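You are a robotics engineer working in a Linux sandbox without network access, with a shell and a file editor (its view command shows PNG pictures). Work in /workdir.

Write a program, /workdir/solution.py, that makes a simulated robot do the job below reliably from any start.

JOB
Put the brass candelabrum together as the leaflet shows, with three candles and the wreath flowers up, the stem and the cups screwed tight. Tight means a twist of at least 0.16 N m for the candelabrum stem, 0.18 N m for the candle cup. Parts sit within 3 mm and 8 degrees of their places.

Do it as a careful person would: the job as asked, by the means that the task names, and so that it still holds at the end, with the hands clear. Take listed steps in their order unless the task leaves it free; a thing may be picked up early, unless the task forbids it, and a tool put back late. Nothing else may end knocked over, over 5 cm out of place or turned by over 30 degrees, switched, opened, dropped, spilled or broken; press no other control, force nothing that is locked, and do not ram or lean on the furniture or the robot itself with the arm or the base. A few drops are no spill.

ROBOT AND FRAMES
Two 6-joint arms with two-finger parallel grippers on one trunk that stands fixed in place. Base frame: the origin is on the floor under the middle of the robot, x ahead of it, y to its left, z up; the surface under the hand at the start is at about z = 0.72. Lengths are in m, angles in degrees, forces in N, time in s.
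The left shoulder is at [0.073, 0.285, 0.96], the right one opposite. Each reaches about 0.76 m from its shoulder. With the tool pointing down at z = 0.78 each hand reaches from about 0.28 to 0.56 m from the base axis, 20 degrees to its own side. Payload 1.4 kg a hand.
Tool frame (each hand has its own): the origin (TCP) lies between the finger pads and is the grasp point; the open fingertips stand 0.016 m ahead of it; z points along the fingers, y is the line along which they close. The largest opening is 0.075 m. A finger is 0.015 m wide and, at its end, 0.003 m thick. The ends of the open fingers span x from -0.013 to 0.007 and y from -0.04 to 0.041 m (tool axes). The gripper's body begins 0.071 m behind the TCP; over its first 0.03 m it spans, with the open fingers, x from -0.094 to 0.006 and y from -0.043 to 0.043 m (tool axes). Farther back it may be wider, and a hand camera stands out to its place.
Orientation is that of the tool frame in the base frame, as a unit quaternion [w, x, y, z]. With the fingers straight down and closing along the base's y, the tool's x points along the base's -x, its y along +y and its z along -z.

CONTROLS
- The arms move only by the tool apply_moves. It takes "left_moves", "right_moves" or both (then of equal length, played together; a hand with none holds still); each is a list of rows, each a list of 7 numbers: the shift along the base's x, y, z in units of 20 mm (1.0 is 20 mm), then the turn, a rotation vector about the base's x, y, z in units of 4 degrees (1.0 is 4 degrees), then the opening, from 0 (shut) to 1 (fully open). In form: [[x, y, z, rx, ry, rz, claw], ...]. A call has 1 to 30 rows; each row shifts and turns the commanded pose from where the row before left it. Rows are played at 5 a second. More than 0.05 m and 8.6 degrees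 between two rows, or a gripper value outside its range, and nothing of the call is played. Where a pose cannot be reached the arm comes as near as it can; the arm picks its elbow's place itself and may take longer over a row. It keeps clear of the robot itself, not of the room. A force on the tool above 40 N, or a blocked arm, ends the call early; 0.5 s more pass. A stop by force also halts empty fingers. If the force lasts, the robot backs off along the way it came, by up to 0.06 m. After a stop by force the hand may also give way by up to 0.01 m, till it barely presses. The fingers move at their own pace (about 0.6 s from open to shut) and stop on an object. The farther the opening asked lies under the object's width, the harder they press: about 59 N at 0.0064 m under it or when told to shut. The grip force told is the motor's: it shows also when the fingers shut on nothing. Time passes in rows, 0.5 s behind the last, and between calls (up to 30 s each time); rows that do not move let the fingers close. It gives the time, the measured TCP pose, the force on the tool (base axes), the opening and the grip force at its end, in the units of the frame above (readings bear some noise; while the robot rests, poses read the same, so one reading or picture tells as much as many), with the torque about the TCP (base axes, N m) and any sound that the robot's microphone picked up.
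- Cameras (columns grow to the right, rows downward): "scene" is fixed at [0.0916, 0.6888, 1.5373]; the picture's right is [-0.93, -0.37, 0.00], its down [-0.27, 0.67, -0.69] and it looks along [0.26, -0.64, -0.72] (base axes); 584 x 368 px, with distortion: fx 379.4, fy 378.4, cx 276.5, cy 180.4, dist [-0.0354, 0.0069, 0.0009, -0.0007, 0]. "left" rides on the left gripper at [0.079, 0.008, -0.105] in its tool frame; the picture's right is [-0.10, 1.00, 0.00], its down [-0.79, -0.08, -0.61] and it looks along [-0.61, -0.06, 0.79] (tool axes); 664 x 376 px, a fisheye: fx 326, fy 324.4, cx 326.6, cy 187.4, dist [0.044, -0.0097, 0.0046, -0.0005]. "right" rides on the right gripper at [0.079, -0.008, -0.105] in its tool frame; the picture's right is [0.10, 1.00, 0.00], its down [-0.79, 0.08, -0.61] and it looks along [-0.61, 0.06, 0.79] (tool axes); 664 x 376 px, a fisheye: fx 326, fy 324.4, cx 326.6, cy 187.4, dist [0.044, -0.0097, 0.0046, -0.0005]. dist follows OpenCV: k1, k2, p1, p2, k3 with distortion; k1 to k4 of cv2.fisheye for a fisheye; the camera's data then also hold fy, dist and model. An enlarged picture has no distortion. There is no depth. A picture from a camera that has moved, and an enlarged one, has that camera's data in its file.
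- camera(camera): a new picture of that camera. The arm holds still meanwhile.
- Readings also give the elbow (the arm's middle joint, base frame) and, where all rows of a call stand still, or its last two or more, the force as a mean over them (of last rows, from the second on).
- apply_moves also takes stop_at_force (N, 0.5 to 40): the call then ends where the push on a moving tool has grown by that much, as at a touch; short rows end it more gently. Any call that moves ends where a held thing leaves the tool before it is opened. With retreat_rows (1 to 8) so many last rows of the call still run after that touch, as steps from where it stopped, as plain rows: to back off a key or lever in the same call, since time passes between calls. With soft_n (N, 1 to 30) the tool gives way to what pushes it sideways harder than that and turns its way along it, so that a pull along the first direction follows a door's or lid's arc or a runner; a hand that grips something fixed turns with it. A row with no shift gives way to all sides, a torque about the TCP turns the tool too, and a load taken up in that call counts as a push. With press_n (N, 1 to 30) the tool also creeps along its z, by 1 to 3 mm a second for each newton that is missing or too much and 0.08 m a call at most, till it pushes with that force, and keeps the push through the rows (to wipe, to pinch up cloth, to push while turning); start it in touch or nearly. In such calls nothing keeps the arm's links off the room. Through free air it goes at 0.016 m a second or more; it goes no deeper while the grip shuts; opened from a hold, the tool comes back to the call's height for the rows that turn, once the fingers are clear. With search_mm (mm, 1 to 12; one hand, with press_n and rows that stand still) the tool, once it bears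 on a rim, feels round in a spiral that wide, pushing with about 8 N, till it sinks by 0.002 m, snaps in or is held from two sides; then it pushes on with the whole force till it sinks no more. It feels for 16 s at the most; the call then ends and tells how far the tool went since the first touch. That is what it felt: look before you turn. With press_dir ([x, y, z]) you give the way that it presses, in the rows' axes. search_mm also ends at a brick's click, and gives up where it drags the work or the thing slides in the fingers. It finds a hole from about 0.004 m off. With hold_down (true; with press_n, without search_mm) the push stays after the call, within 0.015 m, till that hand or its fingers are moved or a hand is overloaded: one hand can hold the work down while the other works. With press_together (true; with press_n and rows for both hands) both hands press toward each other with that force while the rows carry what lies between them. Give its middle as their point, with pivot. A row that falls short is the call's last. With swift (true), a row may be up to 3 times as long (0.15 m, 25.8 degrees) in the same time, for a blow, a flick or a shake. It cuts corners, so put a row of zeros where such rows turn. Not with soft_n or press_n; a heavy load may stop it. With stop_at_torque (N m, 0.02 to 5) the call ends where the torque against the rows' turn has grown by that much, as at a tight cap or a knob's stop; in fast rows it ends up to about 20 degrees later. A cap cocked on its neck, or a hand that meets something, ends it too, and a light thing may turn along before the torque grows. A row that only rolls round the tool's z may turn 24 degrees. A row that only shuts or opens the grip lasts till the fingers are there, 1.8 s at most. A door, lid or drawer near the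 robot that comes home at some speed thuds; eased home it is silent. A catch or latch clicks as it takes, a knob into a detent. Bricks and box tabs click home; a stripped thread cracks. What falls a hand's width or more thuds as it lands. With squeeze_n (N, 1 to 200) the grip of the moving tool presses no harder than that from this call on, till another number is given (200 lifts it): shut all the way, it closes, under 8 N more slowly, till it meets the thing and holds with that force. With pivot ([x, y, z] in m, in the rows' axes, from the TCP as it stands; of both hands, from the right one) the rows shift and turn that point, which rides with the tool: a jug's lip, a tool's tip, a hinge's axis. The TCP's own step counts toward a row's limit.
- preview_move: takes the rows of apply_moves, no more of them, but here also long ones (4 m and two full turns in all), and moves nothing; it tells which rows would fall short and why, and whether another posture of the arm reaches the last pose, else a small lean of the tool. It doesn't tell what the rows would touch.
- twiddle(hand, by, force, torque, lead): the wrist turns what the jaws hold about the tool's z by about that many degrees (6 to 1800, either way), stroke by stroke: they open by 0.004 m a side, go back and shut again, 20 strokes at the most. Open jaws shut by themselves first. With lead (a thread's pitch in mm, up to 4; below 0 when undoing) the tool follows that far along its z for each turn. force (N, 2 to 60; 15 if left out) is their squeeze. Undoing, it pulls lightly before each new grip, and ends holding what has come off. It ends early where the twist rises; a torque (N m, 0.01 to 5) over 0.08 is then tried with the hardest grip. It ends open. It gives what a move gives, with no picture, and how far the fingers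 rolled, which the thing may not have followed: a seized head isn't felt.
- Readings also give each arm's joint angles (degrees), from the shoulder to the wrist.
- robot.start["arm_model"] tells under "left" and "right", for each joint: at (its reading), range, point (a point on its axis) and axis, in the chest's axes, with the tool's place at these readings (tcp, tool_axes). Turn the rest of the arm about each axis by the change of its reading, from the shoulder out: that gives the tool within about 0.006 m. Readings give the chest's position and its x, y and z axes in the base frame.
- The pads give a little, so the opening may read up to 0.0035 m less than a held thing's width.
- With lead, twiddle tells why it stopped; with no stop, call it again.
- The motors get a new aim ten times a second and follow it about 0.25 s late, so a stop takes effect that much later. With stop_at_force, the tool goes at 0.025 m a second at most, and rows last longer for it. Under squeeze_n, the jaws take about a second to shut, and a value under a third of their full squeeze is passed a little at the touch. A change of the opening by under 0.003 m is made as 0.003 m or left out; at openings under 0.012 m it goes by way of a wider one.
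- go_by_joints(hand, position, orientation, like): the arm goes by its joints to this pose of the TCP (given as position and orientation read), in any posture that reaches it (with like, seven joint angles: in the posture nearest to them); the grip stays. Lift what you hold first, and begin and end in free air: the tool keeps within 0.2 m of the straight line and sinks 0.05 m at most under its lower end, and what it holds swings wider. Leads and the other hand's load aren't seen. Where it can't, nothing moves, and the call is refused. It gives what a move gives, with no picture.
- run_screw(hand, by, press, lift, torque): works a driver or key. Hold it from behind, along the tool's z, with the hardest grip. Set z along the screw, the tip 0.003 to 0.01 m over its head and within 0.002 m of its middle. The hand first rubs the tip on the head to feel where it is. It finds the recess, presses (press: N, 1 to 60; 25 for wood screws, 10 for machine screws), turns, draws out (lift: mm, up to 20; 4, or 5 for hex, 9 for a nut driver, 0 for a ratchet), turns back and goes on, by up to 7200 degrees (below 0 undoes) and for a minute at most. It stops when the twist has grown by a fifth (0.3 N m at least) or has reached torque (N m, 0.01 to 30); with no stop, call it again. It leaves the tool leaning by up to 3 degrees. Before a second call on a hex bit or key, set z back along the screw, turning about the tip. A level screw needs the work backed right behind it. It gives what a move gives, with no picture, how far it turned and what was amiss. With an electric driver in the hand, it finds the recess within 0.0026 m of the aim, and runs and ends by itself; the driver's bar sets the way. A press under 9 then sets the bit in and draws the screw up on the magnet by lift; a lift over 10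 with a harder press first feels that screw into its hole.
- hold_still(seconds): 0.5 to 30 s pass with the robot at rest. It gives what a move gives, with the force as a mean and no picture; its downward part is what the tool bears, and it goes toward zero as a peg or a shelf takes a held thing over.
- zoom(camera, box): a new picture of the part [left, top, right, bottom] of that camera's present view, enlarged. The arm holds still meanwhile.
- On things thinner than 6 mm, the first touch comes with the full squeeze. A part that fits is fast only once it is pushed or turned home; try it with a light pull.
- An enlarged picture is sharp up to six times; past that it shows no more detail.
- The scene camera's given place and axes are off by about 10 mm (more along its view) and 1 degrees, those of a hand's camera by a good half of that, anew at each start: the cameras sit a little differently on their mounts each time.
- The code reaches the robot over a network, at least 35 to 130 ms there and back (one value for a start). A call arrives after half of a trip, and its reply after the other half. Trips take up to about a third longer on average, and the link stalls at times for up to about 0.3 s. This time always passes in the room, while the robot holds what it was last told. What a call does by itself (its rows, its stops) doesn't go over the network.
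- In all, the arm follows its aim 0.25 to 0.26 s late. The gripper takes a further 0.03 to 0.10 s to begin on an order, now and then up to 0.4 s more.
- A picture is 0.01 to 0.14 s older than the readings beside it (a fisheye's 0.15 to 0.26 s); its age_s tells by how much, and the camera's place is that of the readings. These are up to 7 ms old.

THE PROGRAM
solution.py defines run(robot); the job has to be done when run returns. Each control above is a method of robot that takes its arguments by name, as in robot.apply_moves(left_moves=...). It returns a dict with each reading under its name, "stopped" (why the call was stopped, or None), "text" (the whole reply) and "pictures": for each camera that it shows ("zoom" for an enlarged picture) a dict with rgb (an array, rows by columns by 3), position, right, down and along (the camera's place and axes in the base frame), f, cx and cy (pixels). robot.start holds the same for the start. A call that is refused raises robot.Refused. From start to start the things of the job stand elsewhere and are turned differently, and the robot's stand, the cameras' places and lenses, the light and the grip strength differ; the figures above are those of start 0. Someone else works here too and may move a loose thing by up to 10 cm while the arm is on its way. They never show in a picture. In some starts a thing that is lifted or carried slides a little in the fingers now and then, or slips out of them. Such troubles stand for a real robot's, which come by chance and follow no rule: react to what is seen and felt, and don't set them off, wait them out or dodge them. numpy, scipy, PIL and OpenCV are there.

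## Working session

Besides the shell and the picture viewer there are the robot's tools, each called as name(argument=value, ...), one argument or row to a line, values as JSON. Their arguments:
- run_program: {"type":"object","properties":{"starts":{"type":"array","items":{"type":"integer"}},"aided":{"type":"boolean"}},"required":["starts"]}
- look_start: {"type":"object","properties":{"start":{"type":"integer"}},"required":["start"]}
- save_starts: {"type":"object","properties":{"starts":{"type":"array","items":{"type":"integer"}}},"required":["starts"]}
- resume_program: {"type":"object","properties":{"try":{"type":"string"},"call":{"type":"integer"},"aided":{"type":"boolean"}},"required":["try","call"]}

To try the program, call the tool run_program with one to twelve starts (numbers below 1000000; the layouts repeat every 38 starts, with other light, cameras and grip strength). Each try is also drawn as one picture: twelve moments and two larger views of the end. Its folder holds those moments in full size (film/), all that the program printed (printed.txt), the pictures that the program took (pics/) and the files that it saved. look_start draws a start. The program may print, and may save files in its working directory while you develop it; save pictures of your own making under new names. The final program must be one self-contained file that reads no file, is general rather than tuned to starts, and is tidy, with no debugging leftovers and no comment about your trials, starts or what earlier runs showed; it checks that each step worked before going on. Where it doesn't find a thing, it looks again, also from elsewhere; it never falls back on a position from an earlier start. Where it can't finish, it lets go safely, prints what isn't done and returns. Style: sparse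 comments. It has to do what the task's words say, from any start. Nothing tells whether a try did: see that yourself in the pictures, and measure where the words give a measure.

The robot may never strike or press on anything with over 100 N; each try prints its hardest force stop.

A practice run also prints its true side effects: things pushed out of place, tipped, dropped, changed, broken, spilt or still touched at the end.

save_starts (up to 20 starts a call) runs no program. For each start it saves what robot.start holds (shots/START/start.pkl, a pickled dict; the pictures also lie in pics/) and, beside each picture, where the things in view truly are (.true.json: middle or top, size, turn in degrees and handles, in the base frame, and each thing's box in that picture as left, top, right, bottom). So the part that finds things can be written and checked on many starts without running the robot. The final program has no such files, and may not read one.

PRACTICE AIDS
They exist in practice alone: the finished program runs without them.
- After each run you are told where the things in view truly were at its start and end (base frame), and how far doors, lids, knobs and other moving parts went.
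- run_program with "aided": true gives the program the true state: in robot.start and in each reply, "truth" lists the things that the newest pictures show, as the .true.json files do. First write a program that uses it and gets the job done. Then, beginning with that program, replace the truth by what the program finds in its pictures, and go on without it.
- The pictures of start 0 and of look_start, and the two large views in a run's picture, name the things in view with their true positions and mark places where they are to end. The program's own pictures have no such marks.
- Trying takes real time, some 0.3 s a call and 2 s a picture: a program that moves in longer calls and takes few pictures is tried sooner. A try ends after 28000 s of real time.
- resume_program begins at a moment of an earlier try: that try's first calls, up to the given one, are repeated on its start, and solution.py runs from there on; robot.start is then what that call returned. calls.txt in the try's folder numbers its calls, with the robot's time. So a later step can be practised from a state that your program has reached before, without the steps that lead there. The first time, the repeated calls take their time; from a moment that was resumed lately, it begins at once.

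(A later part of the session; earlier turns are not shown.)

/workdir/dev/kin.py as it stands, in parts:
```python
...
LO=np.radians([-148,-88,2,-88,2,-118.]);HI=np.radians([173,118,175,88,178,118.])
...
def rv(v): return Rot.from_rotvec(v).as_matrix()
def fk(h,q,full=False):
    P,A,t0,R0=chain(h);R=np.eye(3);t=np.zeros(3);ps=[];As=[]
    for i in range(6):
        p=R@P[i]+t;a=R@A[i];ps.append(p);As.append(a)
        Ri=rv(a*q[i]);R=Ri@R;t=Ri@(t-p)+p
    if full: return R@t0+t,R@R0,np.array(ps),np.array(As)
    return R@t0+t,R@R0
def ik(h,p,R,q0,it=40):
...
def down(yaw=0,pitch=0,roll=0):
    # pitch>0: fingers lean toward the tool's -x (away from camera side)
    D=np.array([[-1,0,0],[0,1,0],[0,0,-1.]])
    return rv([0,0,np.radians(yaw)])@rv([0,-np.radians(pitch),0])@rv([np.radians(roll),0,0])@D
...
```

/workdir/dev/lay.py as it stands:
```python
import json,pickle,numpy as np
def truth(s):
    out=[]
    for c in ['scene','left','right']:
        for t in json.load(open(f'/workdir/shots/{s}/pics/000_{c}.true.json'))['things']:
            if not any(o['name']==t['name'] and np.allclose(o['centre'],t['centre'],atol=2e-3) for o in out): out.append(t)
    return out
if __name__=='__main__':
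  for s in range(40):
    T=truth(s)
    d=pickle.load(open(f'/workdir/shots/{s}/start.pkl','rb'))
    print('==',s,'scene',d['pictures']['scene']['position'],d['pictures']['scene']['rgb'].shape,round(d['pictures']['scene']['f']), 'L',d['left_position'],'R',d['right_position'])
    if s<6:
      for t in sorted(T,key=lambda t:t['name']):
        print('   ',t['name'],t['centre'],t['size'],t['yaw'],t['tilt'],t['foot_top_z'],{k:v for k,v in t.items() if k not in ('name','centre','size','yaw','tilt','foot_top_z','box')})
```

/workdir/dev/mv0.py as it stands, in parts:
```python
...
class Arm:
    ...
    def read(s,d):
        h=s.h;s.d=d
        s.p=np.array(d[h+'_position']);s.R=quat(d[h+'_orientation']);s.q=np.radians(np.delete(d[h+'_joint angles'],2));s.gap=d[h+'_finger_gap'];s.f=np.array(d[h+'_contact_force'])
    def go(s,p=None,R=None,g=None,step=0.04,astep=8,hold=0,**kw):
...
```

View /workdir/pics/s.png

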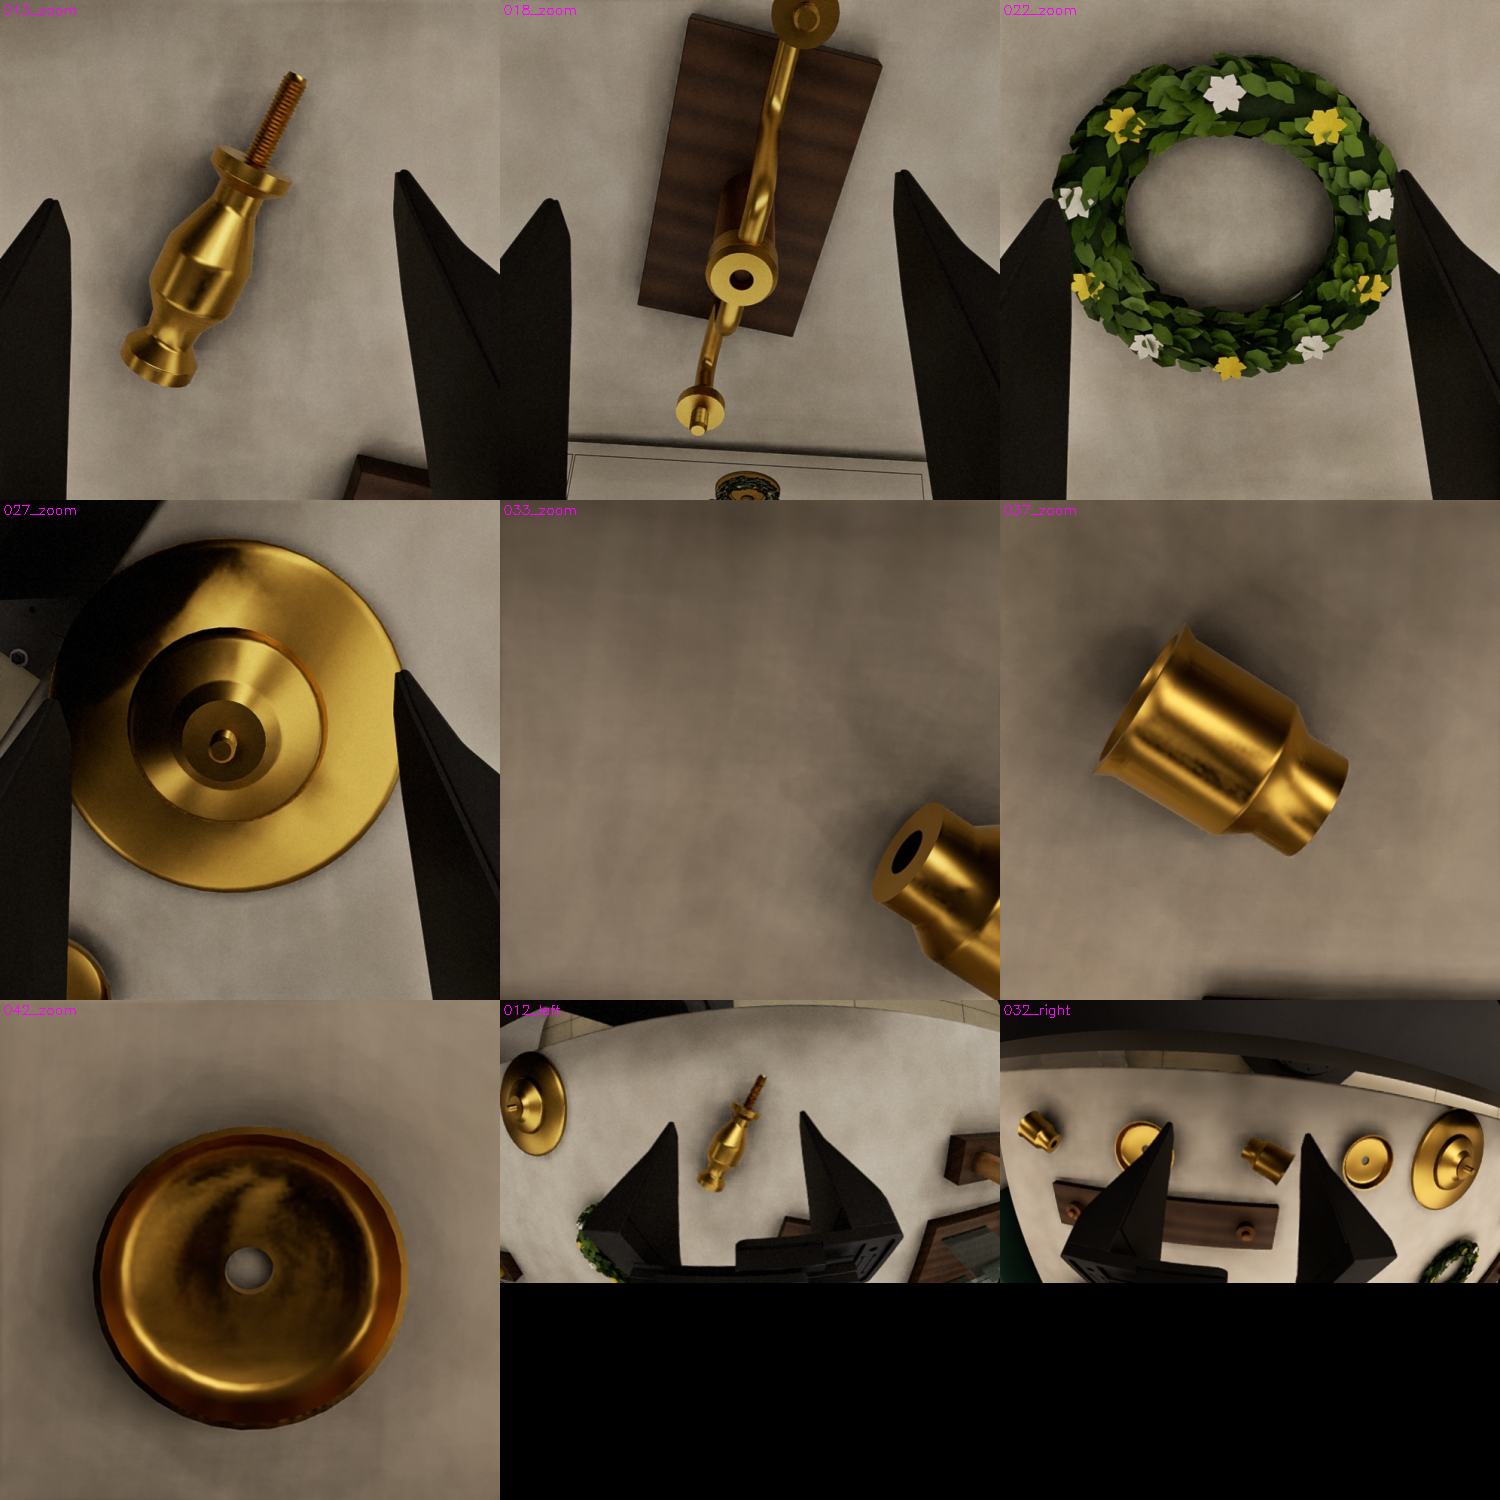

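```bash
cd /workdir; python3 -c "import torch" ; python3 -c "import numba"; python3 -c "import matplotlib"; pip list 2>/dev/null; which gcc g++ cc; cat runs/005_start1/pics/027_zoom.json; echo; cat runs/005_start1/pics/026_left.json; echo; cat runs/005_start1/pics/037_zoom.json; echo; sed -n 3,24p runs/005_start1/printed.txt
cat > dev/cam.py <<'E'
import numpy as np,cv2,json,glob
class Cam:
    def __init__(s,d,rgb=None):
        s.p=np.array(d['position'],float);R=np.array([d['right'],d['down'],d['along']],float).T
        u,_,vt=np.linalg.svd(R);s.R=u@vt
        s.f=d['f'];s.fy=d.get('fy',d['f']);s.cx=d['cx'];s.cy=d['cy'];s.model=d.get('model');s.k=np.array(d.get('dist',[0]*5),float);s.rgb=d.get('rgb',rgb)
    def proj(s,X):
        X=np.asarray(X,float);c=(X-s.p)@s.R
        if s.model=='fisheye':
            r=np.hypot(c[...,0],c[...,1])+1e-12;t=np.arctan2(r,c[...,2]);t2=t*t;k=s.k
            g=t*(1+t2*(k[0]+t2*(k[1]+t2*(k[2]+t2*k[3]))))/r
            x,y=c[...,0]*g,c[...,1]*g
        else:
            x,y=c[...,0]/c[...,2],c[...,1]/c[...,2]
            if s.model=='radial':
                k=s.k;r2=x*x+y*y;g=1+r2*(k[0]+r2*(k[1]+r2*k[4]))
                x,y=x*g+2*k[2]*x*y+k[3]*(r2+2*x*x),y*g+k[2]*(r2+2*y*y)+2*k[3]*x*y
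        return np.stack([s.f*x+s.cx,s.fy*y+s.cy],-1)
    def ray(s,uv):
        uv=np.asarray(uv,float);x=(uv[...,0]-s.cx)/s.f;y=(uv[...,1]-s.cy)/s.fy
        if s.model=='fisheye':
            r=np.hypot(x,y)+1e-12;t=r.copy();k=s.k
            for _ in range(8):
                t2=t*t;t=r/(1+t2*(k[0]+t2*(k[1]+t2*(k[2]+t2*k[3]))))
            d=np.stack([x/r*np.sin(t),y/r*np.sin(t),np.cos(t)],-1)
        else:
            d=np.stack([x,y,np.ones_like(x)],-1);d/=np.linalg.norm(d,axis=-1,keepdims=True)
        return d@s.R.T
def load(path):
    return Cam(json.load(open(path[:-4]+'.json')),cv2.imread(path)[...,::-1].copy())
def pic(run,n):
    return load(sorted(glob.glob(f'/workdir/runs/{run}*/pics/{n:03d}_*.png'))[0])
def circle(c,r,n=60):
    a=np.linspace(0,2*np.pi,n);return np.array(c)+r*np.c_[np.cos(a),np.sin(a),0*a]
def poly(im,uv,col=(255,0,255),k=1):
    cv2.polylines(im,[np.round(uv*k*16).astype(np.int32)],False,col,1,cv2.LINE_AA,4)
E
cat > dev/t1.py <<'E'
from cam import *
from lay import truth
T=truth(1)
ims=[]
for n in [5,12,17,26,36,41]:
    c=pic('005',n);im=c.rgb[...,::-1].copy()
    for t in T:
        if t['name'] in('candelabrum foot','box wreath','drip pan','candle cup'):
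            z={'candelabrum foot':.723,'box wreath':.73,'drip pan':.732,'candle cup':.734}[t['name']]
            poly(im,c.proj(circle(t['centre'][:2]+[z],t['size'][1]/2)))
        if t['name']=='table candle':
            poly(im,c.proj(circle(t['centre'][:2]+[.83],.011)))
    ims.append(im)
cv2.imwrite('../pics/s.png',np.vstack([np.hstack(ims[i:i+2]) for i in range(0,6,2)]))
E
cd dev; python3 t1.py
```

```text
{"position": [0.2123, 0.0608, 0.9408], "right": [0.8186, 0.5734, -0.0349], "down": [0.5642, -0.7911, 0.2366], "along": [0.108, -0.2134, -0.9709], "f": 851.7, "cx": 333.6, "cy": 333.0, "age_s": 0.18}
{"position": [0.2123, 0.0608, 0.9408], "right": [0.8186, 0.5733, -0.035], "down": [0.5641, -0.7911, 0.2366], "along": [0.1079, -0.2134, -0.9709], "f": 326.0, "cx": 326.6, "cy": 187.4, "fy": 324.4, "dist": [0.044, -0.0097, 0.0046, -0.0005], "model": "fisheye", "age_s": 0.19}
{"position": [0.1885, -0.4226, 0.9331], "right": [-0.085, 0.9955, 0.0411], "down": [0.9701, 0.0733, 0.2314], "along": [0.2273, 0.0595, -0.972], "f": 1516.5, "cx": 334.5, "cy": 333.5, "age_s": 0.179}
time: 2.0
left_position: [0.3464, 0.2953, 0.9518]
left_orientation: [0.005, -0.003, 1.0, -0.001]
left_contact_force: [-3.9, -0.4, -1.9]
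left_torque: [-0.05, -0.03, 0.11]
left_finger_gap: 0.075
left_grasp_force: 0.0
left_joint angles: [0.7, 12.4, 0.0, 97.1, 69.9, 89.9, 1.0]
left_elbow: [0.1371, 0.2991, 1.218]
right_position: [0.3511, -0.2649, 0.9772]
right_orientation: [0.001, 0.0, 1.0, 0.004]
right_contact_force: [0.4, 0.4, 1.0]
right_torque: [-0.03, -0.02, 0.02]
right_finger_gap: 0.075
right_grasp_force: 0.2
right_joint angles: [5.7, 14.1, 0.0, 89.4, 76.4, 89.5, 5.7]
right_elbow: [0.144, -0.292, 1.2162]
left joints allow a turn about the tool's z of: [120.0, -120.0]
chest position: [0.0001, -0.0001, 0.9601]
chest axes: [[1.0, 0.0, 0.0], [0.0, 1.0, 0.0], [0.0, 0.0, 1.0]]
left t 2.8 cmd [0.35 0.3  0.95] err [-3.7 -4.4  1.9] [-0.1 -0.7  0.3] f [-3.9 -0.9 -0.9] gap 0.075 None []
left t 3.6 cmd [0.35 0.3  0.95] err [-3.7 -4.4  1.9] [-0.1 -0.7  0.3] f [-2.9 -0.7 -1.9] gap 0.075 None []Traceback (most recent call last):
  File "<string>", line 1, in <module>
    import torch
ModuleNotFoundError: No module named 'torch'
Traceback (most recent call last):
  File "<string>", line 1, in <module>
    import numba
ModuleNotFoundError: No module named 'numba'
Traceback (most recent call last):
  File "<string>", line 1, in <module>
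    import matplotlib
ModuleNotFoundError: No module named 'matplotlib'
which: no gcc in (/usr/local/sbin:/usr/local/bin:/usr/sbin:/usr/bin:/sbin:/bin)
which: no g++ in (/usr/local/sbin:/usr/local/bin:/usr/sbin:/usr/bin:/sbin:/bin)
which: no cc in (/usr/local/sbin:/usr/local/bin:/usr/sbin:/usr/bin:/sbin:/bin)
```

View /workdir/pics/s.png

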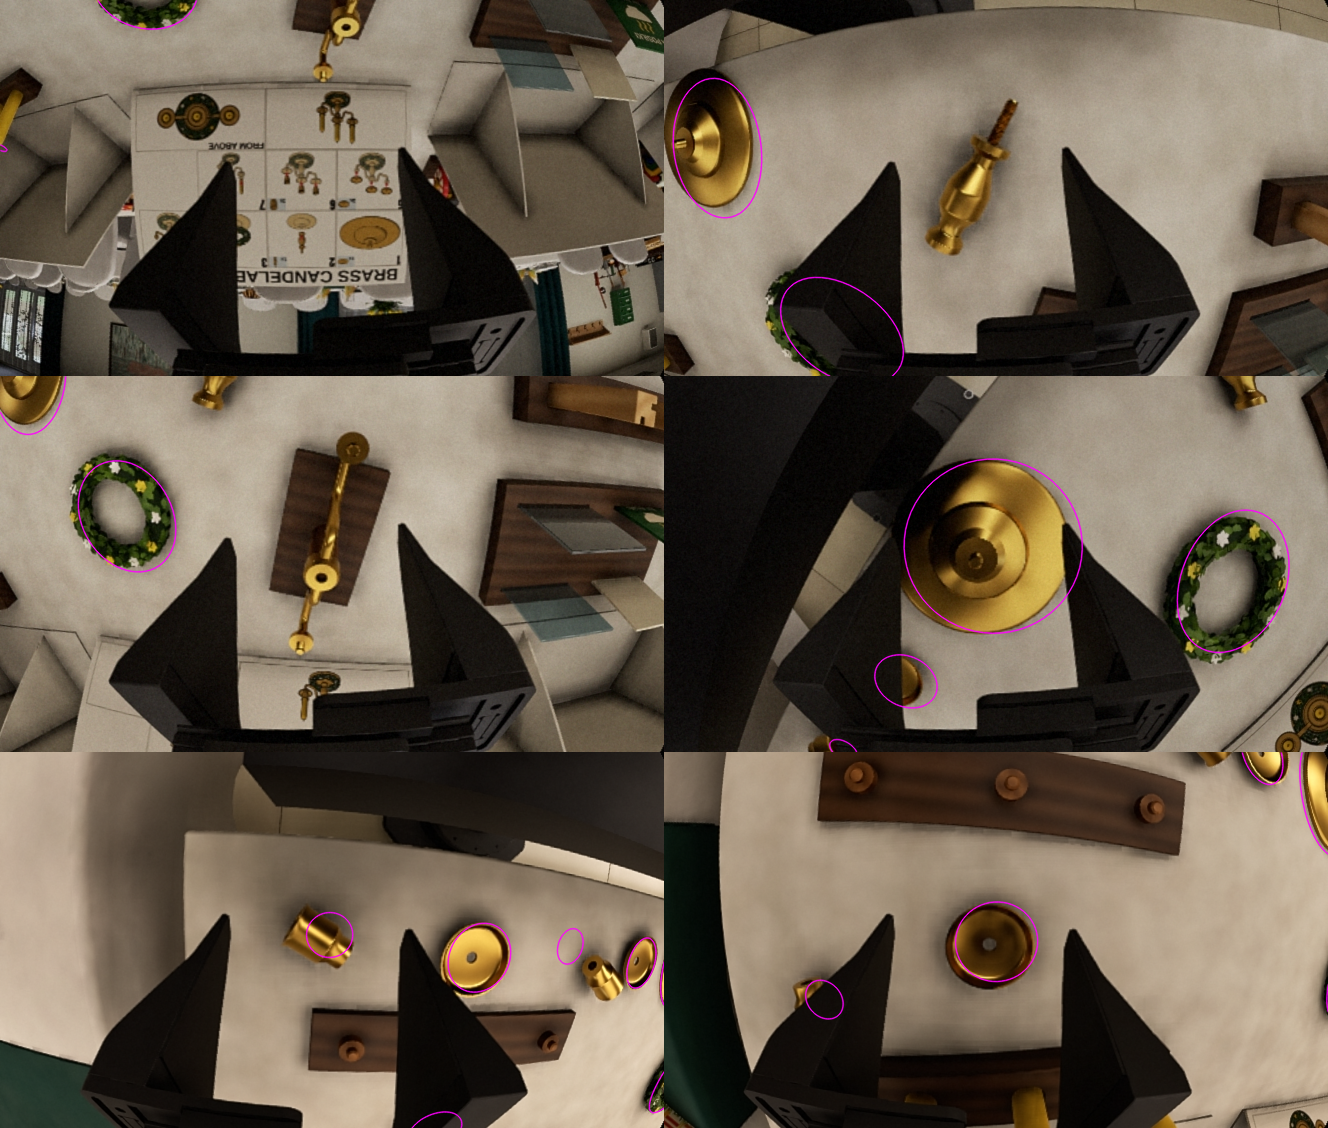

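```bash
cd /workdir; cat dev/kin.py | sed '/^if __name__/,$d' > solution.py; cat dev/mv0.py >> solution.py; cat >> solution.py <<'E'
def run(robot):
    import pickle
    rng=np.random.default_rng(0)
    L=Arm(robot,'left');Rr=Arm(robot,'right')
    L.go([0.25,0.42,1.0],down(20,0))
    Rr.go([0.25,-0.42,1.0],down(-20,0))
    out=[]
    for A,s in((L,1),(Rr,-1)):
        n=0
        while n<60:
            p=np.array([rng.uniform(0.25,0.44),s*rng.uniform(-0.05,0.4),rng.uniform(0.89,1.0)])
            az=np.degrees(np.arctan2(p[1]-0.3*s,p[0]-0.06))
            R=down(az,rng.uniform(-25,30),rng.uniform(-30,30))@rv([0,0,np.radians(rng.uniform(-80,80))])
            q,e=ik(A.h,p,R,A.q)
            if e>1e-4 or (q<LO+0.05).any() or (q>HI-0.05).any(): continue
            ok=True;qq=A.q
            for k in np.linspace(0,1,10):
                qq,e=ik(A.h,A.cp+(p-A.cp)*k,rv(k*Rot.from_matrix(R@A.cR.T).as_rotvec())@A.cR,qq)
                ok&=e<1e-3
            if not ok: continue
            q0=A.q.copy()
            A.go(p,R,hold=2)
            d=robot.camera(camera=A.h);A.read(d)
            out.append(dict(h=A.h,q=A.q,q0=q0,qc=q,p=A.p,R=A.R,pic=d['pictures'][A.h],f=A.f,tq=d[A.h+'_torque']))
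            n+=1
        A.go([0.25,0.42*s,1.0],down(20*s,0))
    pickle.dump(out,open('cal.pkl','wb'))
E
```

```text
(no output)
```

run_program(
  starts=[1,5],
)

```text
start 1: the program crashed; ended at 7 s after 4 calls; force stops 0; side effects: none; picture: runs/006_start1/film.png
truly, at the start (base frame, m): candelabrum foot middle [0.232, 0.021, 0.738], turned 5.0 degrees; box wreath middle [0.407, 0.115, 0.73], turned -168.0 degrees; cross arm middle [0.447, 0.319, 0.771], turned -17.0 degrees; drip pan middle [0.406, -0.298, 0.726], turned -157.0 degrees; table candle middle [0.498, -0.189, 0.783], turned -82.0 degrees; drip pan middle [0.236, -0.103, 0.726], turned 114.0 degrees; table candle middle [0.508, -0.263, 0.783], turned -82.0 degrees; drip pan middle [0.241, -0.301, 0.726], turned -116.0 degrees; table candle middle [0.519, -0.337, 0.783], turned -82.0 degrees; candelabrum stem middle [0.278, 0.26, 0.734], turned 150.0 degrees; candle cup middle [0.226, -0.218, 0.734], turned -113.0 degrees; candle cup middle [0.232, -0.409, 0.734], turned 61.0 degrees; candle cup middle [0.456, -0.412, 0.734], turned -166.0 degrees; drip pan board middle [0.31, -0.295, 0.731], turned -90.0 degrees; candle block middle [0.508, -0.263, 0.733], turned -82.0 degrees; rattle leaflet middle [0.671, -0.26, 0.853], turned 90.0 degrees
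truly, at the end (base frame, m): candelabrum foot middle [0.232, 0.021, 0.738], turned 5.0 degrees; box wreath middle [0.407, 0.115, 0.73], turned -168.0 degrees; cross arm middle [0.447, 0.319, 0.771], turned -17.0 degrees; drip pan middle [0.406, -0.298, 0.726], turned -157.0 degrees; table candle middle [0.498, -0.189, 0.783], turned -82.0 degrees; drip pan middle [0.236, -0.103, 0.726], turned 114.0 degrees; table candle middle [0.508, -0.263, 0.783], turned -82.0 degrees; drip pan middle [0.241, -0.301, 0.726], turned -116.0 degrees; table candle middle [0.519, -0.337, 0.783], turned -82.0 degrees; candelabrum stem middle [0.278, 0.26, 0.734], turned 150.0 degrees; candle cup middle [0.226, -0.218, 0.734], turned -113.0 degrees; candle cup middle [0.232, -0.409, 0.734], turned 61.0 degrees; candle cup middle [0.456, -0.412, 0.734], turned -166.0 degrees; branch stand middle [0.447, 0.319, 0.759], turned -107.0 degrees; grooved post middle [0.32, 0.52, 0.784], turned 0.0 degrees; drip pan board middle [0.31, -0.295, 0.731], turned -90.0 degrees
left t 2.6 cmd [0.25 0.42 1.  ] err [-2.9 -3.2 -2.2] [ 0.3 -0.4  0. ] f [-1.7 -2.1 -2.1] gap 0.075 None []
right t 4.2 cmd [ 0.25 -0.42  1.  ] err [ 1.5  1.8 -0.5] [-0.1  0.5 -0.2] f [ 0.4  1.3 -1.4] gap 0.075 None []
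left t 7.0 cmd [0.3653 0.2783 0.9498] err [-1.5608  1.3265  2.2013] [-0.4 -0.5 -0.4] f [0.8 1.3 1.9] gap 0.075 None []
Traceback (most recent call last):
  File "solution.py", line 80, in run
    d=robot.camera(camera=A.h);A.read(d)
                               ~~~~~~^^^
  File "solution.py", line 41, in read
    s.p=np.array(d[h+'_position']);s.R=quat(d[h+'_orientation']);s.q=np.radians(np.delete(d[h+'_joint angles'],2));s.gap=d[h+'_finger_gap'];s.f=np.array(d[h+'_contact_force'])
                 ~^^^^^^^^^^^^^^^
KeyError: 'left_position'

start 5: the program crashed; ended at 7 s after 4 calls; force stops 0; side effects: none; picture: runs/006_start5/film.png
truly, at the start (base frame, m): candelabrum foot middle [0.482, -0.05, 0.738], turned 172.0 degrees; box wreath middle [0.327, 0.111, 0.73], turned -93.0 degrees; cross arm middle [0.439, 0.273, 0.771], turned -38.0 degrees; drip pan middle [0.292, -0.453, 0.726], turned -4.0 degrees; table candle middle [0.489, -0.231, 0.783], turned -90.0 degrees; drip pan middle [0.379, -0.291, 0.726], turned 104.0 degrees; table candle middle [0.489, -0.306, 0.783], turned -90.0 degrees; drip pan middle [0.295, -0.134, 0.726], turned -88.0 degrees; table candle middle [0.489, -0.381, 0.783], turned -90.0 degrees; candelabrum stem middle [0.483, 0.11, 0.734], turned -2.0 degrees; candle cup middle [0.536, -0.46, 0.734], turned -110.0 degrees; candle cup middle [0.303, -0.053, 0.734], turned 118.0 degrees; candle cup middle [0.42, -0.433, 0.734], turned -13.0 degrees; drip pan board middle [0.31, -0.295, 0.731], turned -90.0 degrees; candle block middle [0.489, -0.306, 0.733], turned -90.0 degrees; branch stand middle [0.439, 0.273, 0.759], turned -128.0 degrees
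truly, at the end (base frame, m): candelabrum foot middle [0.482, -0.05, 0.738], turned 172.0 degrees; box wreath middle [0.327, 0.111, 0.73], turned -93.0 degrees; cross arm middle [0.439, 0.273, 0.771], turned -38.0 degrees; drip pan middle [0.292, -0.453, 0.726], turned -4.0 degrees; table candle middle [0.489, -0.231, 0.783], turned -90.0 degrees; drip pan middle [0.379, -0.291, 0.726], turned 104.0 degrees; table candle middle [0.489, -0.306, 0.783], turned -90.0 degrees; drip pan middle [0.295, -0.134, 0.726], turned -88.0 degrees; table candle middle [0.489, -0.381, 0.783], turned -90.0 degrees; candelabrum stem middle [0.483, 0.11, 0.734], turned -2.0 degrees; candle cup middle [0.536, -0.46, 0.734], turned -110.0 degrees; candle cup middle [0.303, -0.053, 0.734], turned 118.0 degrees; candle cup middle [0.42, -0.433, 0.734], turned -13.0 degrees; branch stand middle [0.439, 0.273, 0.759], turned -128.0 degrees; grooved post middle [0.32, 0.52, 0.784], turned 0.0 degrees; drip pan board middle [0.31, -0.295, 0.731], turned -90.0 degrees
left t 2.8 cmd [0.25 0.42 1.  ] err [ 0.5  0.1 -1.5] [ 0.3 -0.4  0.2] f [-4.1 -3.4 -3.2] gap 0.075 None []
right t 4.2 cmd [ 0.25 -0.42  1.  ] err [-3.6  1.5 -0.3] [ 0.2  0.5 -0.3] f [-3.6  2.5 -3.8] gap 0.075 None []
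left t 7.0 cmd [0.3653 0.2783 0.9498] err [0.3392 0.5265 3.2013] [-0.3 -0.5 -0.2] f [-2.6  2.1 -1.1] gap 0.075 None []
Traceback (most recent call last):
  File "solution.py", line 80, in run
    d=robot.camera(camera=A.h);A.read(d)
                               ~~~~~~^^^
  File "solution.py", line 41, in read
    s.p=np.array(d[h+'_position']);s.R=quat(d[h+'_orientation']);s.q=np.radians(np.delete(d[h+'_joint angles'],2));s.gap=d[h+'_finger_gap'];s.f=np.array(d[h+'_contact_force'])
                 ~^^^^^^^^^^^^^^^
KeyError: 'left_position'
```

```bash
cd /workdir; sed -i 's/d=robot.camera(camera=A.h);A.read(d)/d=robot.camera(camera=A.h)/; s/tq=d\[A.h/tq=A.d[A.h/' solution.py; sed -i 's/^def run(robot):/def run(robot):\n    import sys;sys.stdout=open("log.txt","w",buffering=1)/' solution.py
```

```text
(no output)
```

run_program(
  starts=[1,5],
)

```text
start 1: the program ran to its end; ended at 364 s after 244 calls; force stops 0; side effects: none; picture: runs/007_start1/film.png
truly, at the start (base frame, m): candelabrum foot middle [0.232, 0.021, 0.738], turned 5.0 degrees; box wreath middle [0.407, 0.115, 0.73], turned -168.0 degrees; cross arm middle [0.447, 0.319, 0.771], turned -17.0 degrees; drip pan middle [0.406, -0.298, 0.726], turned -157.0 degrees; table candle middle [0.498, -0.189, 0.783], turned -82.0 degrees; drip pan middle [0.236, -0.103, 0.726], turned 114.0 degrees; table candle middle [0.508, -0.263, 0.783], turned -82.0 degrees; drip pan middle [0.241, -0.301, 0.726], turned -116.0 degrees; table candle middle [0.519, -0.337, 0.783], turned -82.0 degrees; candelabrum stem middle [0.278, 0.26, 0.734], turned 150.0 degrees; candle cup middle [0.226, -0.218, 0.734], turned -113.0 degrees; candle cup middle [0.232, -0.409, 0.734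], turned 61.0 degrees; candle cup middle [0.456, -0.412, 0.734], turned -166.0 degrees; drip pan board middle [0.31, -0.295, 0.731], turned -90.0 degrees; candle block middle [0.508, -0.263, 0.733], turned -82.0 degrees; rattle leaflet middle [0.671, -0.26, 0.853], turned 90.0 degrees
truly, at the end (base frame, m): candelabrum foot middle [0.232, 0.021, 0.738], turned 5.0 degrees; box wreath middle [0.407, 0.115, 0.73], turned -168.0 degrees; cross arm middle [0.447, 0.319, 0.771], turned -17.0 degrees; drip pan middle [0.406, -0.298, 0.726], turned -157.0 degrees; table candle middle [0.498, -0.189, 0.783], turned -82.0 degrees; drip pan middle [0.236, -0.103, 0.726], turned 114.0 degrees; table candle middle [0.508, -0.263, 0.783], turned -82.0 degrees; drip pan middle [0.241, -0.301, 0.726], turned -116.0 degrees; table candle middle [0.519, -0.337, 0.783], turned -82.0 degrees; candelabrum stem middle [0.278, 0.26, 0.734], turned 150.0 degrees; candle cup middle [0.226, -0.218, 0.734], turned -113.0 degrees; candle cup middle [0.232, -0.409, 0.734], turned 61.0 degrees; candle cup middle [0.456, -0.412, 0.734], turned -166.0 degrees; grooved post middle [0.32, 0.52, 0.784], turned 0.0 degrees; grooved post middle [0.32, 0.58, 0.784], turned 90.0 degrees; side pane middle [0.422, 0.538, 0.775], turned -90.0 degrees

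start 5: the program ran to its end; ended at 368 s after 244 calls; force stops 0; side effects: none; picture: runs/007_start5/film.png
truly, at the start (base frame, m): candelabrum foot middle [0.482, -0.05, 0.738], turned 172.0 degrees; box wreath middle [0.327, 0.111, 0.73], turned -93.0 degrees; cross arm middle [0.439, 0.273, 0.771], turned -38.0 degrees; drip pan middle [0.292, -0.453, 0.726], turned -4.0 degrees; table candle middle [0.489, -0.231, 0.783], turned -90.0 degrees; drip pan middle [0.379, -0.291, 0.726], turned 104.0 degrees; table candle middle [0.489, -0.306, 0.783], turned -90.0 degrees; drip pan middle [0.295, -0.134, 0.726], turned -88.0 degrees; table candle middle [0.489, -0.381, 0.783], turned -90.0 degrees; candelabrum stem middle [0.483, 0.11, 0.734], turned -2.0 degrees; candle cup middle [0.536, -0.46, 0.734], turned -110.0 degrees; candle cup middle [0.303, -0.053, 0.734], turned 118.0 degrees; candle cup middle [0.42, -0.433, 0.734], turned -13.0 degrees; drip pan board middle [0.31, -0.295, 0.731], turned -90.0 degrees; candle block middle [0.489, -0.306, 0.733], turned -90.0 degrees; branch stand middle [0.439, 0.273, 0.759], turned -128.0 degrees
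truly, at the end (base frame, m): candelabrum foot middle [0.482, -0.05, 0.738], turned 172.0 degrees; box wreath middle [0.327, 0.111, 0.73], turned -93.0 degrees; cross arm middle [0.439, 0.273, 0.771], turned -38.0 degrees; drip pan middle [0.292, -0.453, 0.726], turned -4.0 degrees; table candle middle [0.489, -0.231, 0.783], turned -90.0 degrees; drip pan middle [0.379, -0.291, 0.726], turned 104.0 degrees; table candle middle [0.489, -0.306, 0.783], turned -90.0 degrees; drip pan middle [0.295, -0.134, 0.726], turned -88.0 degrees; table candle middle [0.489, -0.381, 0.783], turned -90.0 degrees; candelabrum stem middle [0.483, 0.11, 0.734], turned -2.0 degrees; candle cup middle [0.536, -0.46, 0.734], turned -110.0 degrees; candle cup middle [0.303, -0.053, 0.734], turned 118.0 degrees; candle cup middle [0.42, -0.433, 0.734], turned -13.0 degrees; grooved post middle [0.32, 0.52, 0.784], turned 0.0 degrees; grooved post middle [0.32, 0.58, 0.784], turned 90.0 degrees; drip pan board middle [0.31, -0.295, 0.731], turned -90.0 degrees
```

```bash
cd /workdir/dev; cat > ba.py <<'E'
import pickle,sys,time,numpy as np,cv2,scipy.sparse as sp
from scipy.sparse.linalg import spsolve
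from cam import *
from kin import *
run=sys.argv[1]
D=pickle.load(open(f'../runs/{run}/cal.pkl','rb'))
cams=[Cam(d['pic']) for d in D]
masks={}
for h in['left','right']:
    g=np.array([c.rgb.max(-1) for c,d in zip(cams,D) if d['h']==h])
    m=(np.percentile(g,85,axis=0)<75).astype(np.uint8)
    masks[h]=(1-cv2.dilate(m,np.ones((13,13),np.uint8)))*255
sift=cv2.SIFT_create(1200,contrastThreshold=0.025)
F=[]
for c,d in zip(cams,D):
    k,des=sift.detectAndCompute(cv2.cvtColor(c.rgb,cv2.COLOR_RGB2GRAY),masks[d['h']])
    uv=np.array([p.pt for p in k])-0.25;des=np.sqrt(des/des.sum(1,keepdims=True))
    F.append((uv,des,c.ray(uv)))
print([len(f[0]) for f in F][:20])
N=len(cams);off=np.r_[0,np.cumsum([len(f[0]) for f in F])]
par=list(range(off[-1]))
def find(a):
    while par[a]!=a: par[a]=par[par[a]];a=par[a]
    return a
t0=time.time()
for i in range(N):
    for j in range(i):
        if cams[i].R[:,2]@cams[j].R[:,2]<0.6: continue
        S=F[i][1]@F[j][1].T
        b=S.argmax(1);a=np.arange(len(b));s1=S[a,b];mut=S.argmax(0)[b]==a;S[a,b]=0;s2=S.max(1)
        ok=mut&((1-s1)<0.6*(1-s2));a=a[ok];b=b[ok]
        if len(a)<15: continue
        t=cams[j].p-cams[i].p;n=np.cross(F[i][2][a],t);n/=np.linalg.norm(n,axis=1,keepdims=True)
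        ok=np.abs((n*F[j][2][b]).sum(1))<0.15;a=a[ok];b=b[ok]
        if len(a)<15: continue
        x=F[i][2][a]@cams[i].R;y=F[j][2][b]@cams[j].R
        E,m=cv2.findEssentialMat(x[:,:2]/x[:,2:],y[:,:2]/y[:,2:],np.eye(3),cv2.RANSAC,0.99,0.003)
        if m is None or m.sum()<15: continue
        for u,v in zip(a[m.ravel()>0],b[m.ravel()>0]): par[find(off[i]+u)]=find(off[j]+v)
tr={}
for i in range(N):
    for u in range(len(F[i][0])): tr.setdefault(find(off[i]+u),[]).append((i,u))
tr=[t for t in tr.values() if len(t)>=3 and len(set(i for i,_ in t))==len(t)]
print(len(tr),time.time()-t0)
ci=np.array([i for t in tr for i,u in t]);pi=np.array([k for k,t in enumerate(tr) for _ in t])
obs=np.array([F[i][2][u]@cams[i].R for t in tr for i,u in t])
P0=np.array([c.p for c in cams]);R0=np.array([c.R for c in cams]);P=P0.copy();R=R0.copy()
d=np.einsum('nij,nj->ni',R[ci],obs);M=np.eye(3)-d[:,:,None]*d[:,None,:]
A=np.zeros((len(tr),3,3));b=np.zeros((len(tr),3));np.add.at(A,pi,M);np.add.at(b,pi,np.einsum('nij,nj->ni',M,P[ci]))
X=np.linalg.solve(A+1e-9*np.eye(3),b[...,None])[...,0]
v=X[pi]-P[ci];bad=np.zeros(len(tr),bool);bad[pi[((v*d).sum(1)<0.9*np.linalg.norm(v,axis=1))|(np.linalg.norm(v,axis=1)<0.08)]]=True
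keep=~bad[pi];ci=ci[keep];obs=obs[keep];pi=np.cumsum(~bad)[pi[keep]]-1;X=X[~bad]
e1=np.cross(obs,[0,1,0]);e1/=np.linalg.norm(e1,axis=1,keepdims=True);B=np.stack([e1,np.cross(obs,e1)],1)
def skew(v):
    z=np.zeros(len(v));return np.stack([z,-v[:,2],v[:,1],v[:,2],z,-v[:,0],-v[:,1],v[:,0],z],1).reshape(-1,3,3)
for it in range(30):
    v=X[pi]-P[ci];L=np.linalg.norm(v,axis=1);u=v/L[:,None]
    Bw=np.einsum('nkj,nij->nki',B,R[ci]);r=np.einsum('nki,ni->nk',Bw,u)*326
    JX=(Bw-(r/326)[:,:,None]*u[:,None,:])/L[:,None,None]*326;JR=Bw@skew(u)*326
    s=max(0.5,20*0.6**it);w=1/(1+(r**2).sum(1)/s**2)/0.4**2
    n=len(r);rows=np.repeat(np.arange(2*n).reshape(n,2,1),9,2)
    cols=np.concatenate([6*ci[:,None]+np.arange(6),6*N+3*pi[:,None]+np.arange(3)],1)[:,None,:].repeat(2,1)
    sw=np.sqrt(w)[:,None,None];J=sp.csr_matrix(((np.concatenate([-JX,JR,JX],2)*sw).ravel(),(rows.ravel(),cols.ravel())))
    pw=np.r_[np.tile([1/0.02**2]*3+[1/0.1**2]*3,N),np.full(3*len(X),0)]
    pr=np.r_[np.c_[P-P0,Rot.from_matrix(R@R0.transpose(0,2,1)).as_rotvec()].ravel(),np.zeros(3*len(X))]
    H=(J.T@J+sp.diags(pw+np.r_[np.zeros(6*N),np.full(3*len(X),10.)])).tocsr();g=J.T@(r*sw[:,:,0]).ravel()+pw*pr
    Hpp=H[6*N:,6*N:].tobsr((3,3));Hi=sp.bsr_matrix((np.linalg.inv(Hpp.data),Hpp.indices,Hpp.indptr));Hcp=H[:6*N,6*N:]
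    K=Hcp@Hi;dc=-np.linalg.solve((H[:6*N,:6*N]-K@Hcp.T).toarray(),g[:6*N]-K@g[6*N:]);dX=-(Hi@(g[6*N:]+Hcp.T@dc))
    dc=dc.reshape(N,6);P+=dc[:,:3];R=Rot.from_rotvec(dc[:,3:]).as_matrix()@R;X+=dX.reshape(-1,3)
print('med px',np.median(np.linalg.norm(r,axis=1)))
good=np.linalg.norm(r,axis=1)<1;cnt=np.bincount(ci[good],minlength=N);cntn=np.bincount(ci[good&(L<0.6)],minlength=N)
print(cnt,cntn)
cov=np.linalg.inv((H[:6*N,:6*N]-K@Hcp.T).toarray())
pickle.dump(dict(P=P,R=R,P0=P0,R0=R0,X=X,cnt=cntn,cov=cov,D=[{k:v for k,v in d.items() if k!='pic'} for d in D]),open(f'ba_{run}.pkl','wb'))
for i in list(range(0,8))+list(range(60,68)): print(D[i]['h'],(P[i]-P0[i])*1000,np.degrees(Rot.from_matrix(R[i]@R0[i].T).as_rotvec()),np.degrees(D[i]['q']).round(),cntn[i])
E
python3 ba.py 007_start1 & python3 ba.py 007_start5 >/dev/null; wait
```

```text
[1062, 783, 1067, 1021, 1038, 1003, 746, 583, 874, 1088, 1075, 787, 1059, 1027, 923, 1082, 1009, 1002, 904, 1026]
4166 95.56703782081604
med px 0.2752339174707604
[201 143 254 204 187 153  78  60 130 240 213  81 169 144 146 238 220  91 139  97 193 213 162 160 179 283 172 119 150 130 221 135 183 266 232 279 290
 146 248 181 168 184 253 144 240  51 147 270 151 197 200 117 205 186 126 188 223 219 125 178 221 122  83 290 251 185 256 182 117  77 221 190 149 234
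  69 156 145  52  86 208 224 169 213 298 330 238 174 119 107 170 261  85 179 132  89 230  26 152 105 112 186 242  92  42  91  91 190 192 128 262 203
 184  65 309  54 124 157  44  63 132] [140 142 219 170 168 101  71  59 124 238 154  73 132 137 112 226 117  67 116  57 155 166 138 110 115 157  87 115 129  80 164  87 176 241 207 262 281
  41 205 166  95 110 117 132 150  31  93 173 131 169 198 111 153 177 101 167 218 167 120 115  73  60  73 150  68 116 181  92  64  75 154  79  65  98
  60  95  69  49  50  77 141 111  96 140 146  70  56  50  48  60 206  45 158 111  72 117  26 112  77  35  70 216  77  40  88  87 155 118  70 130 142
  49  65 152  50  51  67  44  39  95]
left [-2.487  -4.6124  3.2604] [-1.4077  0.2377  1.3523] [  7. -15. 128.  41. 110.  82.] 140
left [ 4.576  -1.8638  2.1061] [-0.7669 -0.0915  1.8587] [ 40.  34.  87.  78.  98. -16.] 142
left [ 3.5165 -2.1976  2.7859] [-1.4473  0.8522  0.872 ] [ 39.   3. 101.  49. 105. -16.] 219
left [-0.285  -1.2389  3.4296] [-0.8551  0.6245  1.2876] [ 26.  16. 102.  47.  91.  27.] 170
left [ 2.8843 -2.6029  2.3369] [-0.817   1.2519  1.5521] [ 27.   9. 107.  41.  72. -24.] 168
left [1.2188 1.1432 2.7294] [-0.2937  1.1016  1.5717] [ 34.  15. 101.  48.  70.  57.] 101
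left [ 3.6603 -1.4537  1.9941] [-0.5471  0.9336  1.7316] [ 42.  26.  90.  58.  77. -29.] 71
left [ 3.4107 -6.9947 -2.0832] [-0.5816 -0.3215  1.6592] [ -6.  17. 103.  81.  93. -57.] 59
right [2.2557 8.8532 4.2812] [-0.5165 -0.6206 -0.429 ] [  4. -11. 140.  39.  56.  40.] 73
right [ 4.3062  3.3031 -2.1631] [-0.4153 -0.2128 -0.1941] [ 22.   5.  98.  66. 105.  70.] 60
right [-3.0918  6.4513 -3.4541] [ 0.0737 -0.9511 -0.0929] [  5.  24.  88.  84. 101.  16.] 73
right [-3.9357 -2.695  -4.7905] [-0.3955 -0.1364 -0.1149] [ 58.  22.  87.  54.  84. -28.] 150
right [-5.3234  5.4008 -1.8628] [ 0.0803 -0.3461  0.0659] [ 17.   9.  89.  65.  70. -44.] 68
right [ 0.6655  1.9442 -5.5678] [-0.5224 -0.315  -0.2105] [ 53.  19.  90.  68. 108.  48.] 116
right [-7.5523  0.5376 -2.9158] [-0.0025 -0.06    0.0659] [ 30.  29.  74.  69.  77. -56.] 181
right [ 0.2968  6.3284 -1.3089] [ 0.1117 -0.5898  0.3373] [ 11. -18. 127.  47.  95. -11.] 92
```

```bash
cd /workdir/dev; cat > fit.py <<'E'
import pickle,sys,numpy as np
from scipy.optimize import least_squares
from kin import *
def grav(h,q):
    t,R,ps,As=fk(h,q,True)
    com=[(ps[1]+ps[2])/2,(ps[2]+ps[3])/2,(ps[3]+ps[4])/2,ps[5],t+R@[-0.03,0,-0.09]]
    m=[1.4,1.0,0.45,0.4,0.7];tau=np.zeros(6)
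    for k in range(5):
        for j in range(k+2): tau[j]+=As[j]@np.cross(com[k]-ps[j],[0,0,-9.81*m[k]])
    return tau
for run in sys.argv[1:]:
  B=pickle.load(open(f'ba_{run}.pkl','rb'));D=B['D'];N=len(D)
  hs=['left','right']
  base=[]
  for i,d in enumerate(D):
    q,_=ik(d['h'],d['p'],d['R'],d['q']);t,R,ps,As=fk(d['h'],d['q'],True)
    J=np.vstack([np.cross(As,B['P0'][i]-ps).T,As.T])
    e=np.r_[B['P'][i]-B['P0'][i],Rot.from_matrix(B['R'][i]@B['R0'][i].T).as_rotvec()]
    base.append((J,e,grav(d['h'],d['q']),np.sign(d['q']-d['q0']),B['R0'][i],B['P0'][i]))
  def sk(v): return np.array([[0,-v[2],v[1]],[v[2],0,-v[0]],[-v[1],v[0],0]])
  for name,parts in [('off',['off']),('off+grav',['off','g']),('off+back',['off','b']),('off+g+b',['off','g','b']),('off+g+sg',['off','g','sg']),('off+g+b+sg',['off','g','b','sg']),('off+g+b+sg+lin',['off','g','b','sg','lin']),('all',['off','g','b','sg','lin','sin'])]:
    rows=[];ys=[]
    for i,(J,e,tau,sg,Rc,Pc) in enumerate(base):
        q=D[i]['q']
        G=np.zeros((6,7));G[:3,:3]=np.eye(3);G[:3,3:6]=-sk(Pc-[0.3,0,0.9]);G[3:,3:6]=np.eye(3);G[:3,6]=Pc-[0.3,0,0.9]
        M=np.zeros((6,6));M[:3,:3]=Rc;M[3:,3:]=Rc
        bl={'off':J,'g':J*tau,'b':J*sg,'sg':J*np.tanh(tau/0.05),'lin':J*(q-[0.4,0.2,1.7,1,1.57,0]),'sin':np.hstack([J*np.sin(2*q),J*np.cos(2*q)])}
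        A=np.hstack([M]+[bl[p] for p in parts]);Z=np.zeros_like(A)
        rows.append(np.hstack([G]+([A,Z] if D[i]['h']=='left' else [Z,A])));ys.append(e)
    A=np.array(rows);y=np.array(ys);W=np.array([1/0.001]*3+[1/0.002]*3)[None]*np.minimum(1,B['cnt']/100)[:,None]
    Aw=(A*W[...,None]).reshape(6*N,-1);yw=(y*W).ravel();n=(Aw.shape[1]-7)//2
    pr=np.r_[[1/0.1]*7,np.tile(np.r_[[1/0.004]*3,[1/0.008]*3,[1/0.02]*(n-6)],2)]
    x=np.linalg.solve(Aw.T@Aw+np.diag(pr**2),Aw.T@yw);r=y-A@x;gd=B['cnt']>80
    print(run,name,'rms mm',np.sqrt((r[gd,:3]**2).mean(0))*1000,'deg',np.degrees(np.sqrt((r[gd,3:]**2).mean(0))))
    if name=='off+g+b+sg':
        print('  G',x[:3]*1000,np.degrees(x[3:6]),x[6])
        for k in range(2):
            z=x[7+k*n:7+(k+1)*n];print('  ',hs[k],'mount',z[:3]*1000,np.degrees(z[3:6]))
            for j,p in enumerate(parts): print('      ',p,np.degrees(z[6+6*j:12+6*j]).round(2))
E
python3 fit.py 007_start1 007_start5
```

```text
007_start1 off rms mm [0.4749 0.6436 0.661 ] deg [0.2322 0.1682 0.1548]
007_start1 off+grav rms mm [0.4727 0.6065 0.4722] deg [0.1462 0.0968 0.1494]
007_start1 off+back rms mm [0.4472 0.4424 0.5506] deg [0.1817 0.1506 0.0658]
007_start1 off+g+b rms mm [0.4217 0.3796 0.4134] deg [0.1336 0.0922 0.0605]
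007_start1 off+g+sg rms mm [0.4362 0.6045 0.4655] deg [0.1413 0.0896 0.1485]
007_start1 off+g+b+sg rms mm [0.3833 0.3682 0.4055] deg [0.1283 0.0849 0.0601]
  G [ 0.4813 -4.5361  9.1771] [-0.4847 -0.1528 -0.2864] -0.015526211597017149
   left mount [ 5.8549 -1.5916  0.0218] [-0.2051  0.2736 -0.2496]
       off [-0.38  0.03  0.12  0.02 -0.46  1.16]
       g [ 0.    0.04 -0.02  0.39  0.43  0.1 ]
       b [-0.14 -0.03 -0.02 -0.01 -0.04 -0.03]
       sg [0.   0.03 0.12 0.06 0.09 0.04]
   right mount [ 5.1499 -6.6298  4.1295] [-0.3498  0.0208 -0.1323]
       off [ 0.09 -0.01  0.05 -0.91 -0.32  0.02]
       g [ 0.    0.05  0.06  0.2   0.51 -0.07]
       b [-0.13 -0.01 -0.01 -0.03 -0.09 -0.03]
       sg [ 0.   -0.01  0.05  0.14 -0.03 -0.02]
007_start1 off+g+b+sg+lin rms mm [0.3159 0.3576 0.4097] deg [0.1278 0.0812 0.053 ]
007_start1 all rms mm [0.3097 0.3479 0.4122] deg [0.1256 0.0762 0.0523]
007_start5 off rms mm [0.6517 0.8701 0.8577] deg [0.2185 0.2263 0.1683]
007_start5 off+grav rms mm [0.7106 0.8092 0.6298] deg [0.1243 0.1129 0.1584]
007_start5 off+back rms mm [0.6151 0.6127 0.7686] deg [0.1678 0.203  0.0951]
007_start5 off+g+b rms mm [0.6287 0.5262 0.5967] deg [0.1136 0.1083 0.084 ]
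007_start5 off+g+sg rms mm [0.6758 0.8016 0.6141] deg [0.117  0.1062 0.1561]
007_start5 off+g+b+sg rms mm [0.5976 0.5152 0.5747] deg [0.1061 0.102  0.082 ]
  G [ 10.3863 -11.5052   3.0408] [-1.1661 -2.1339 -0.9704] -0.0048228446746417936
   left mount [-1.8392  0.1439  1.2561] [0.2756 0.4696 0.4266]
       off [-1.1  -0.29  0.88  3.14  1.14 -0.17]
       g [ 0.    0.04 -0.09  0.46  0.18 -0.12]
       b [-0.14 -0.05 -0.08 -0.04 -0.06 -0.05]
       sg [ 0.   -0.29  0.88  0.12  0.12  0.09]
   right mount [3.1525 0.947  3.4257] [-0.5098  0.1458  0.1844]
       off [ 1.07 -0.1  -0.11 -0.02 -2.12  0.81]
       g [ 0.    0.06  0.08  0.37  0.47 -0.09]
       b [-0.13 -0.02 -0.04 -0.03 -0.06 -0.04]
       sg [ 0.   -0.1  -0.11  0.11  0.02 -0.02]
007_start5 off+g+b+sg+lin rms mm [0.4122 0.4591 0.5677] deg [0.1063 0.0992 0.0787]
007_start5 all rms mm [0.3985 0.4576 0.5829] deg [0.1002 0.0896 0.0771]
```

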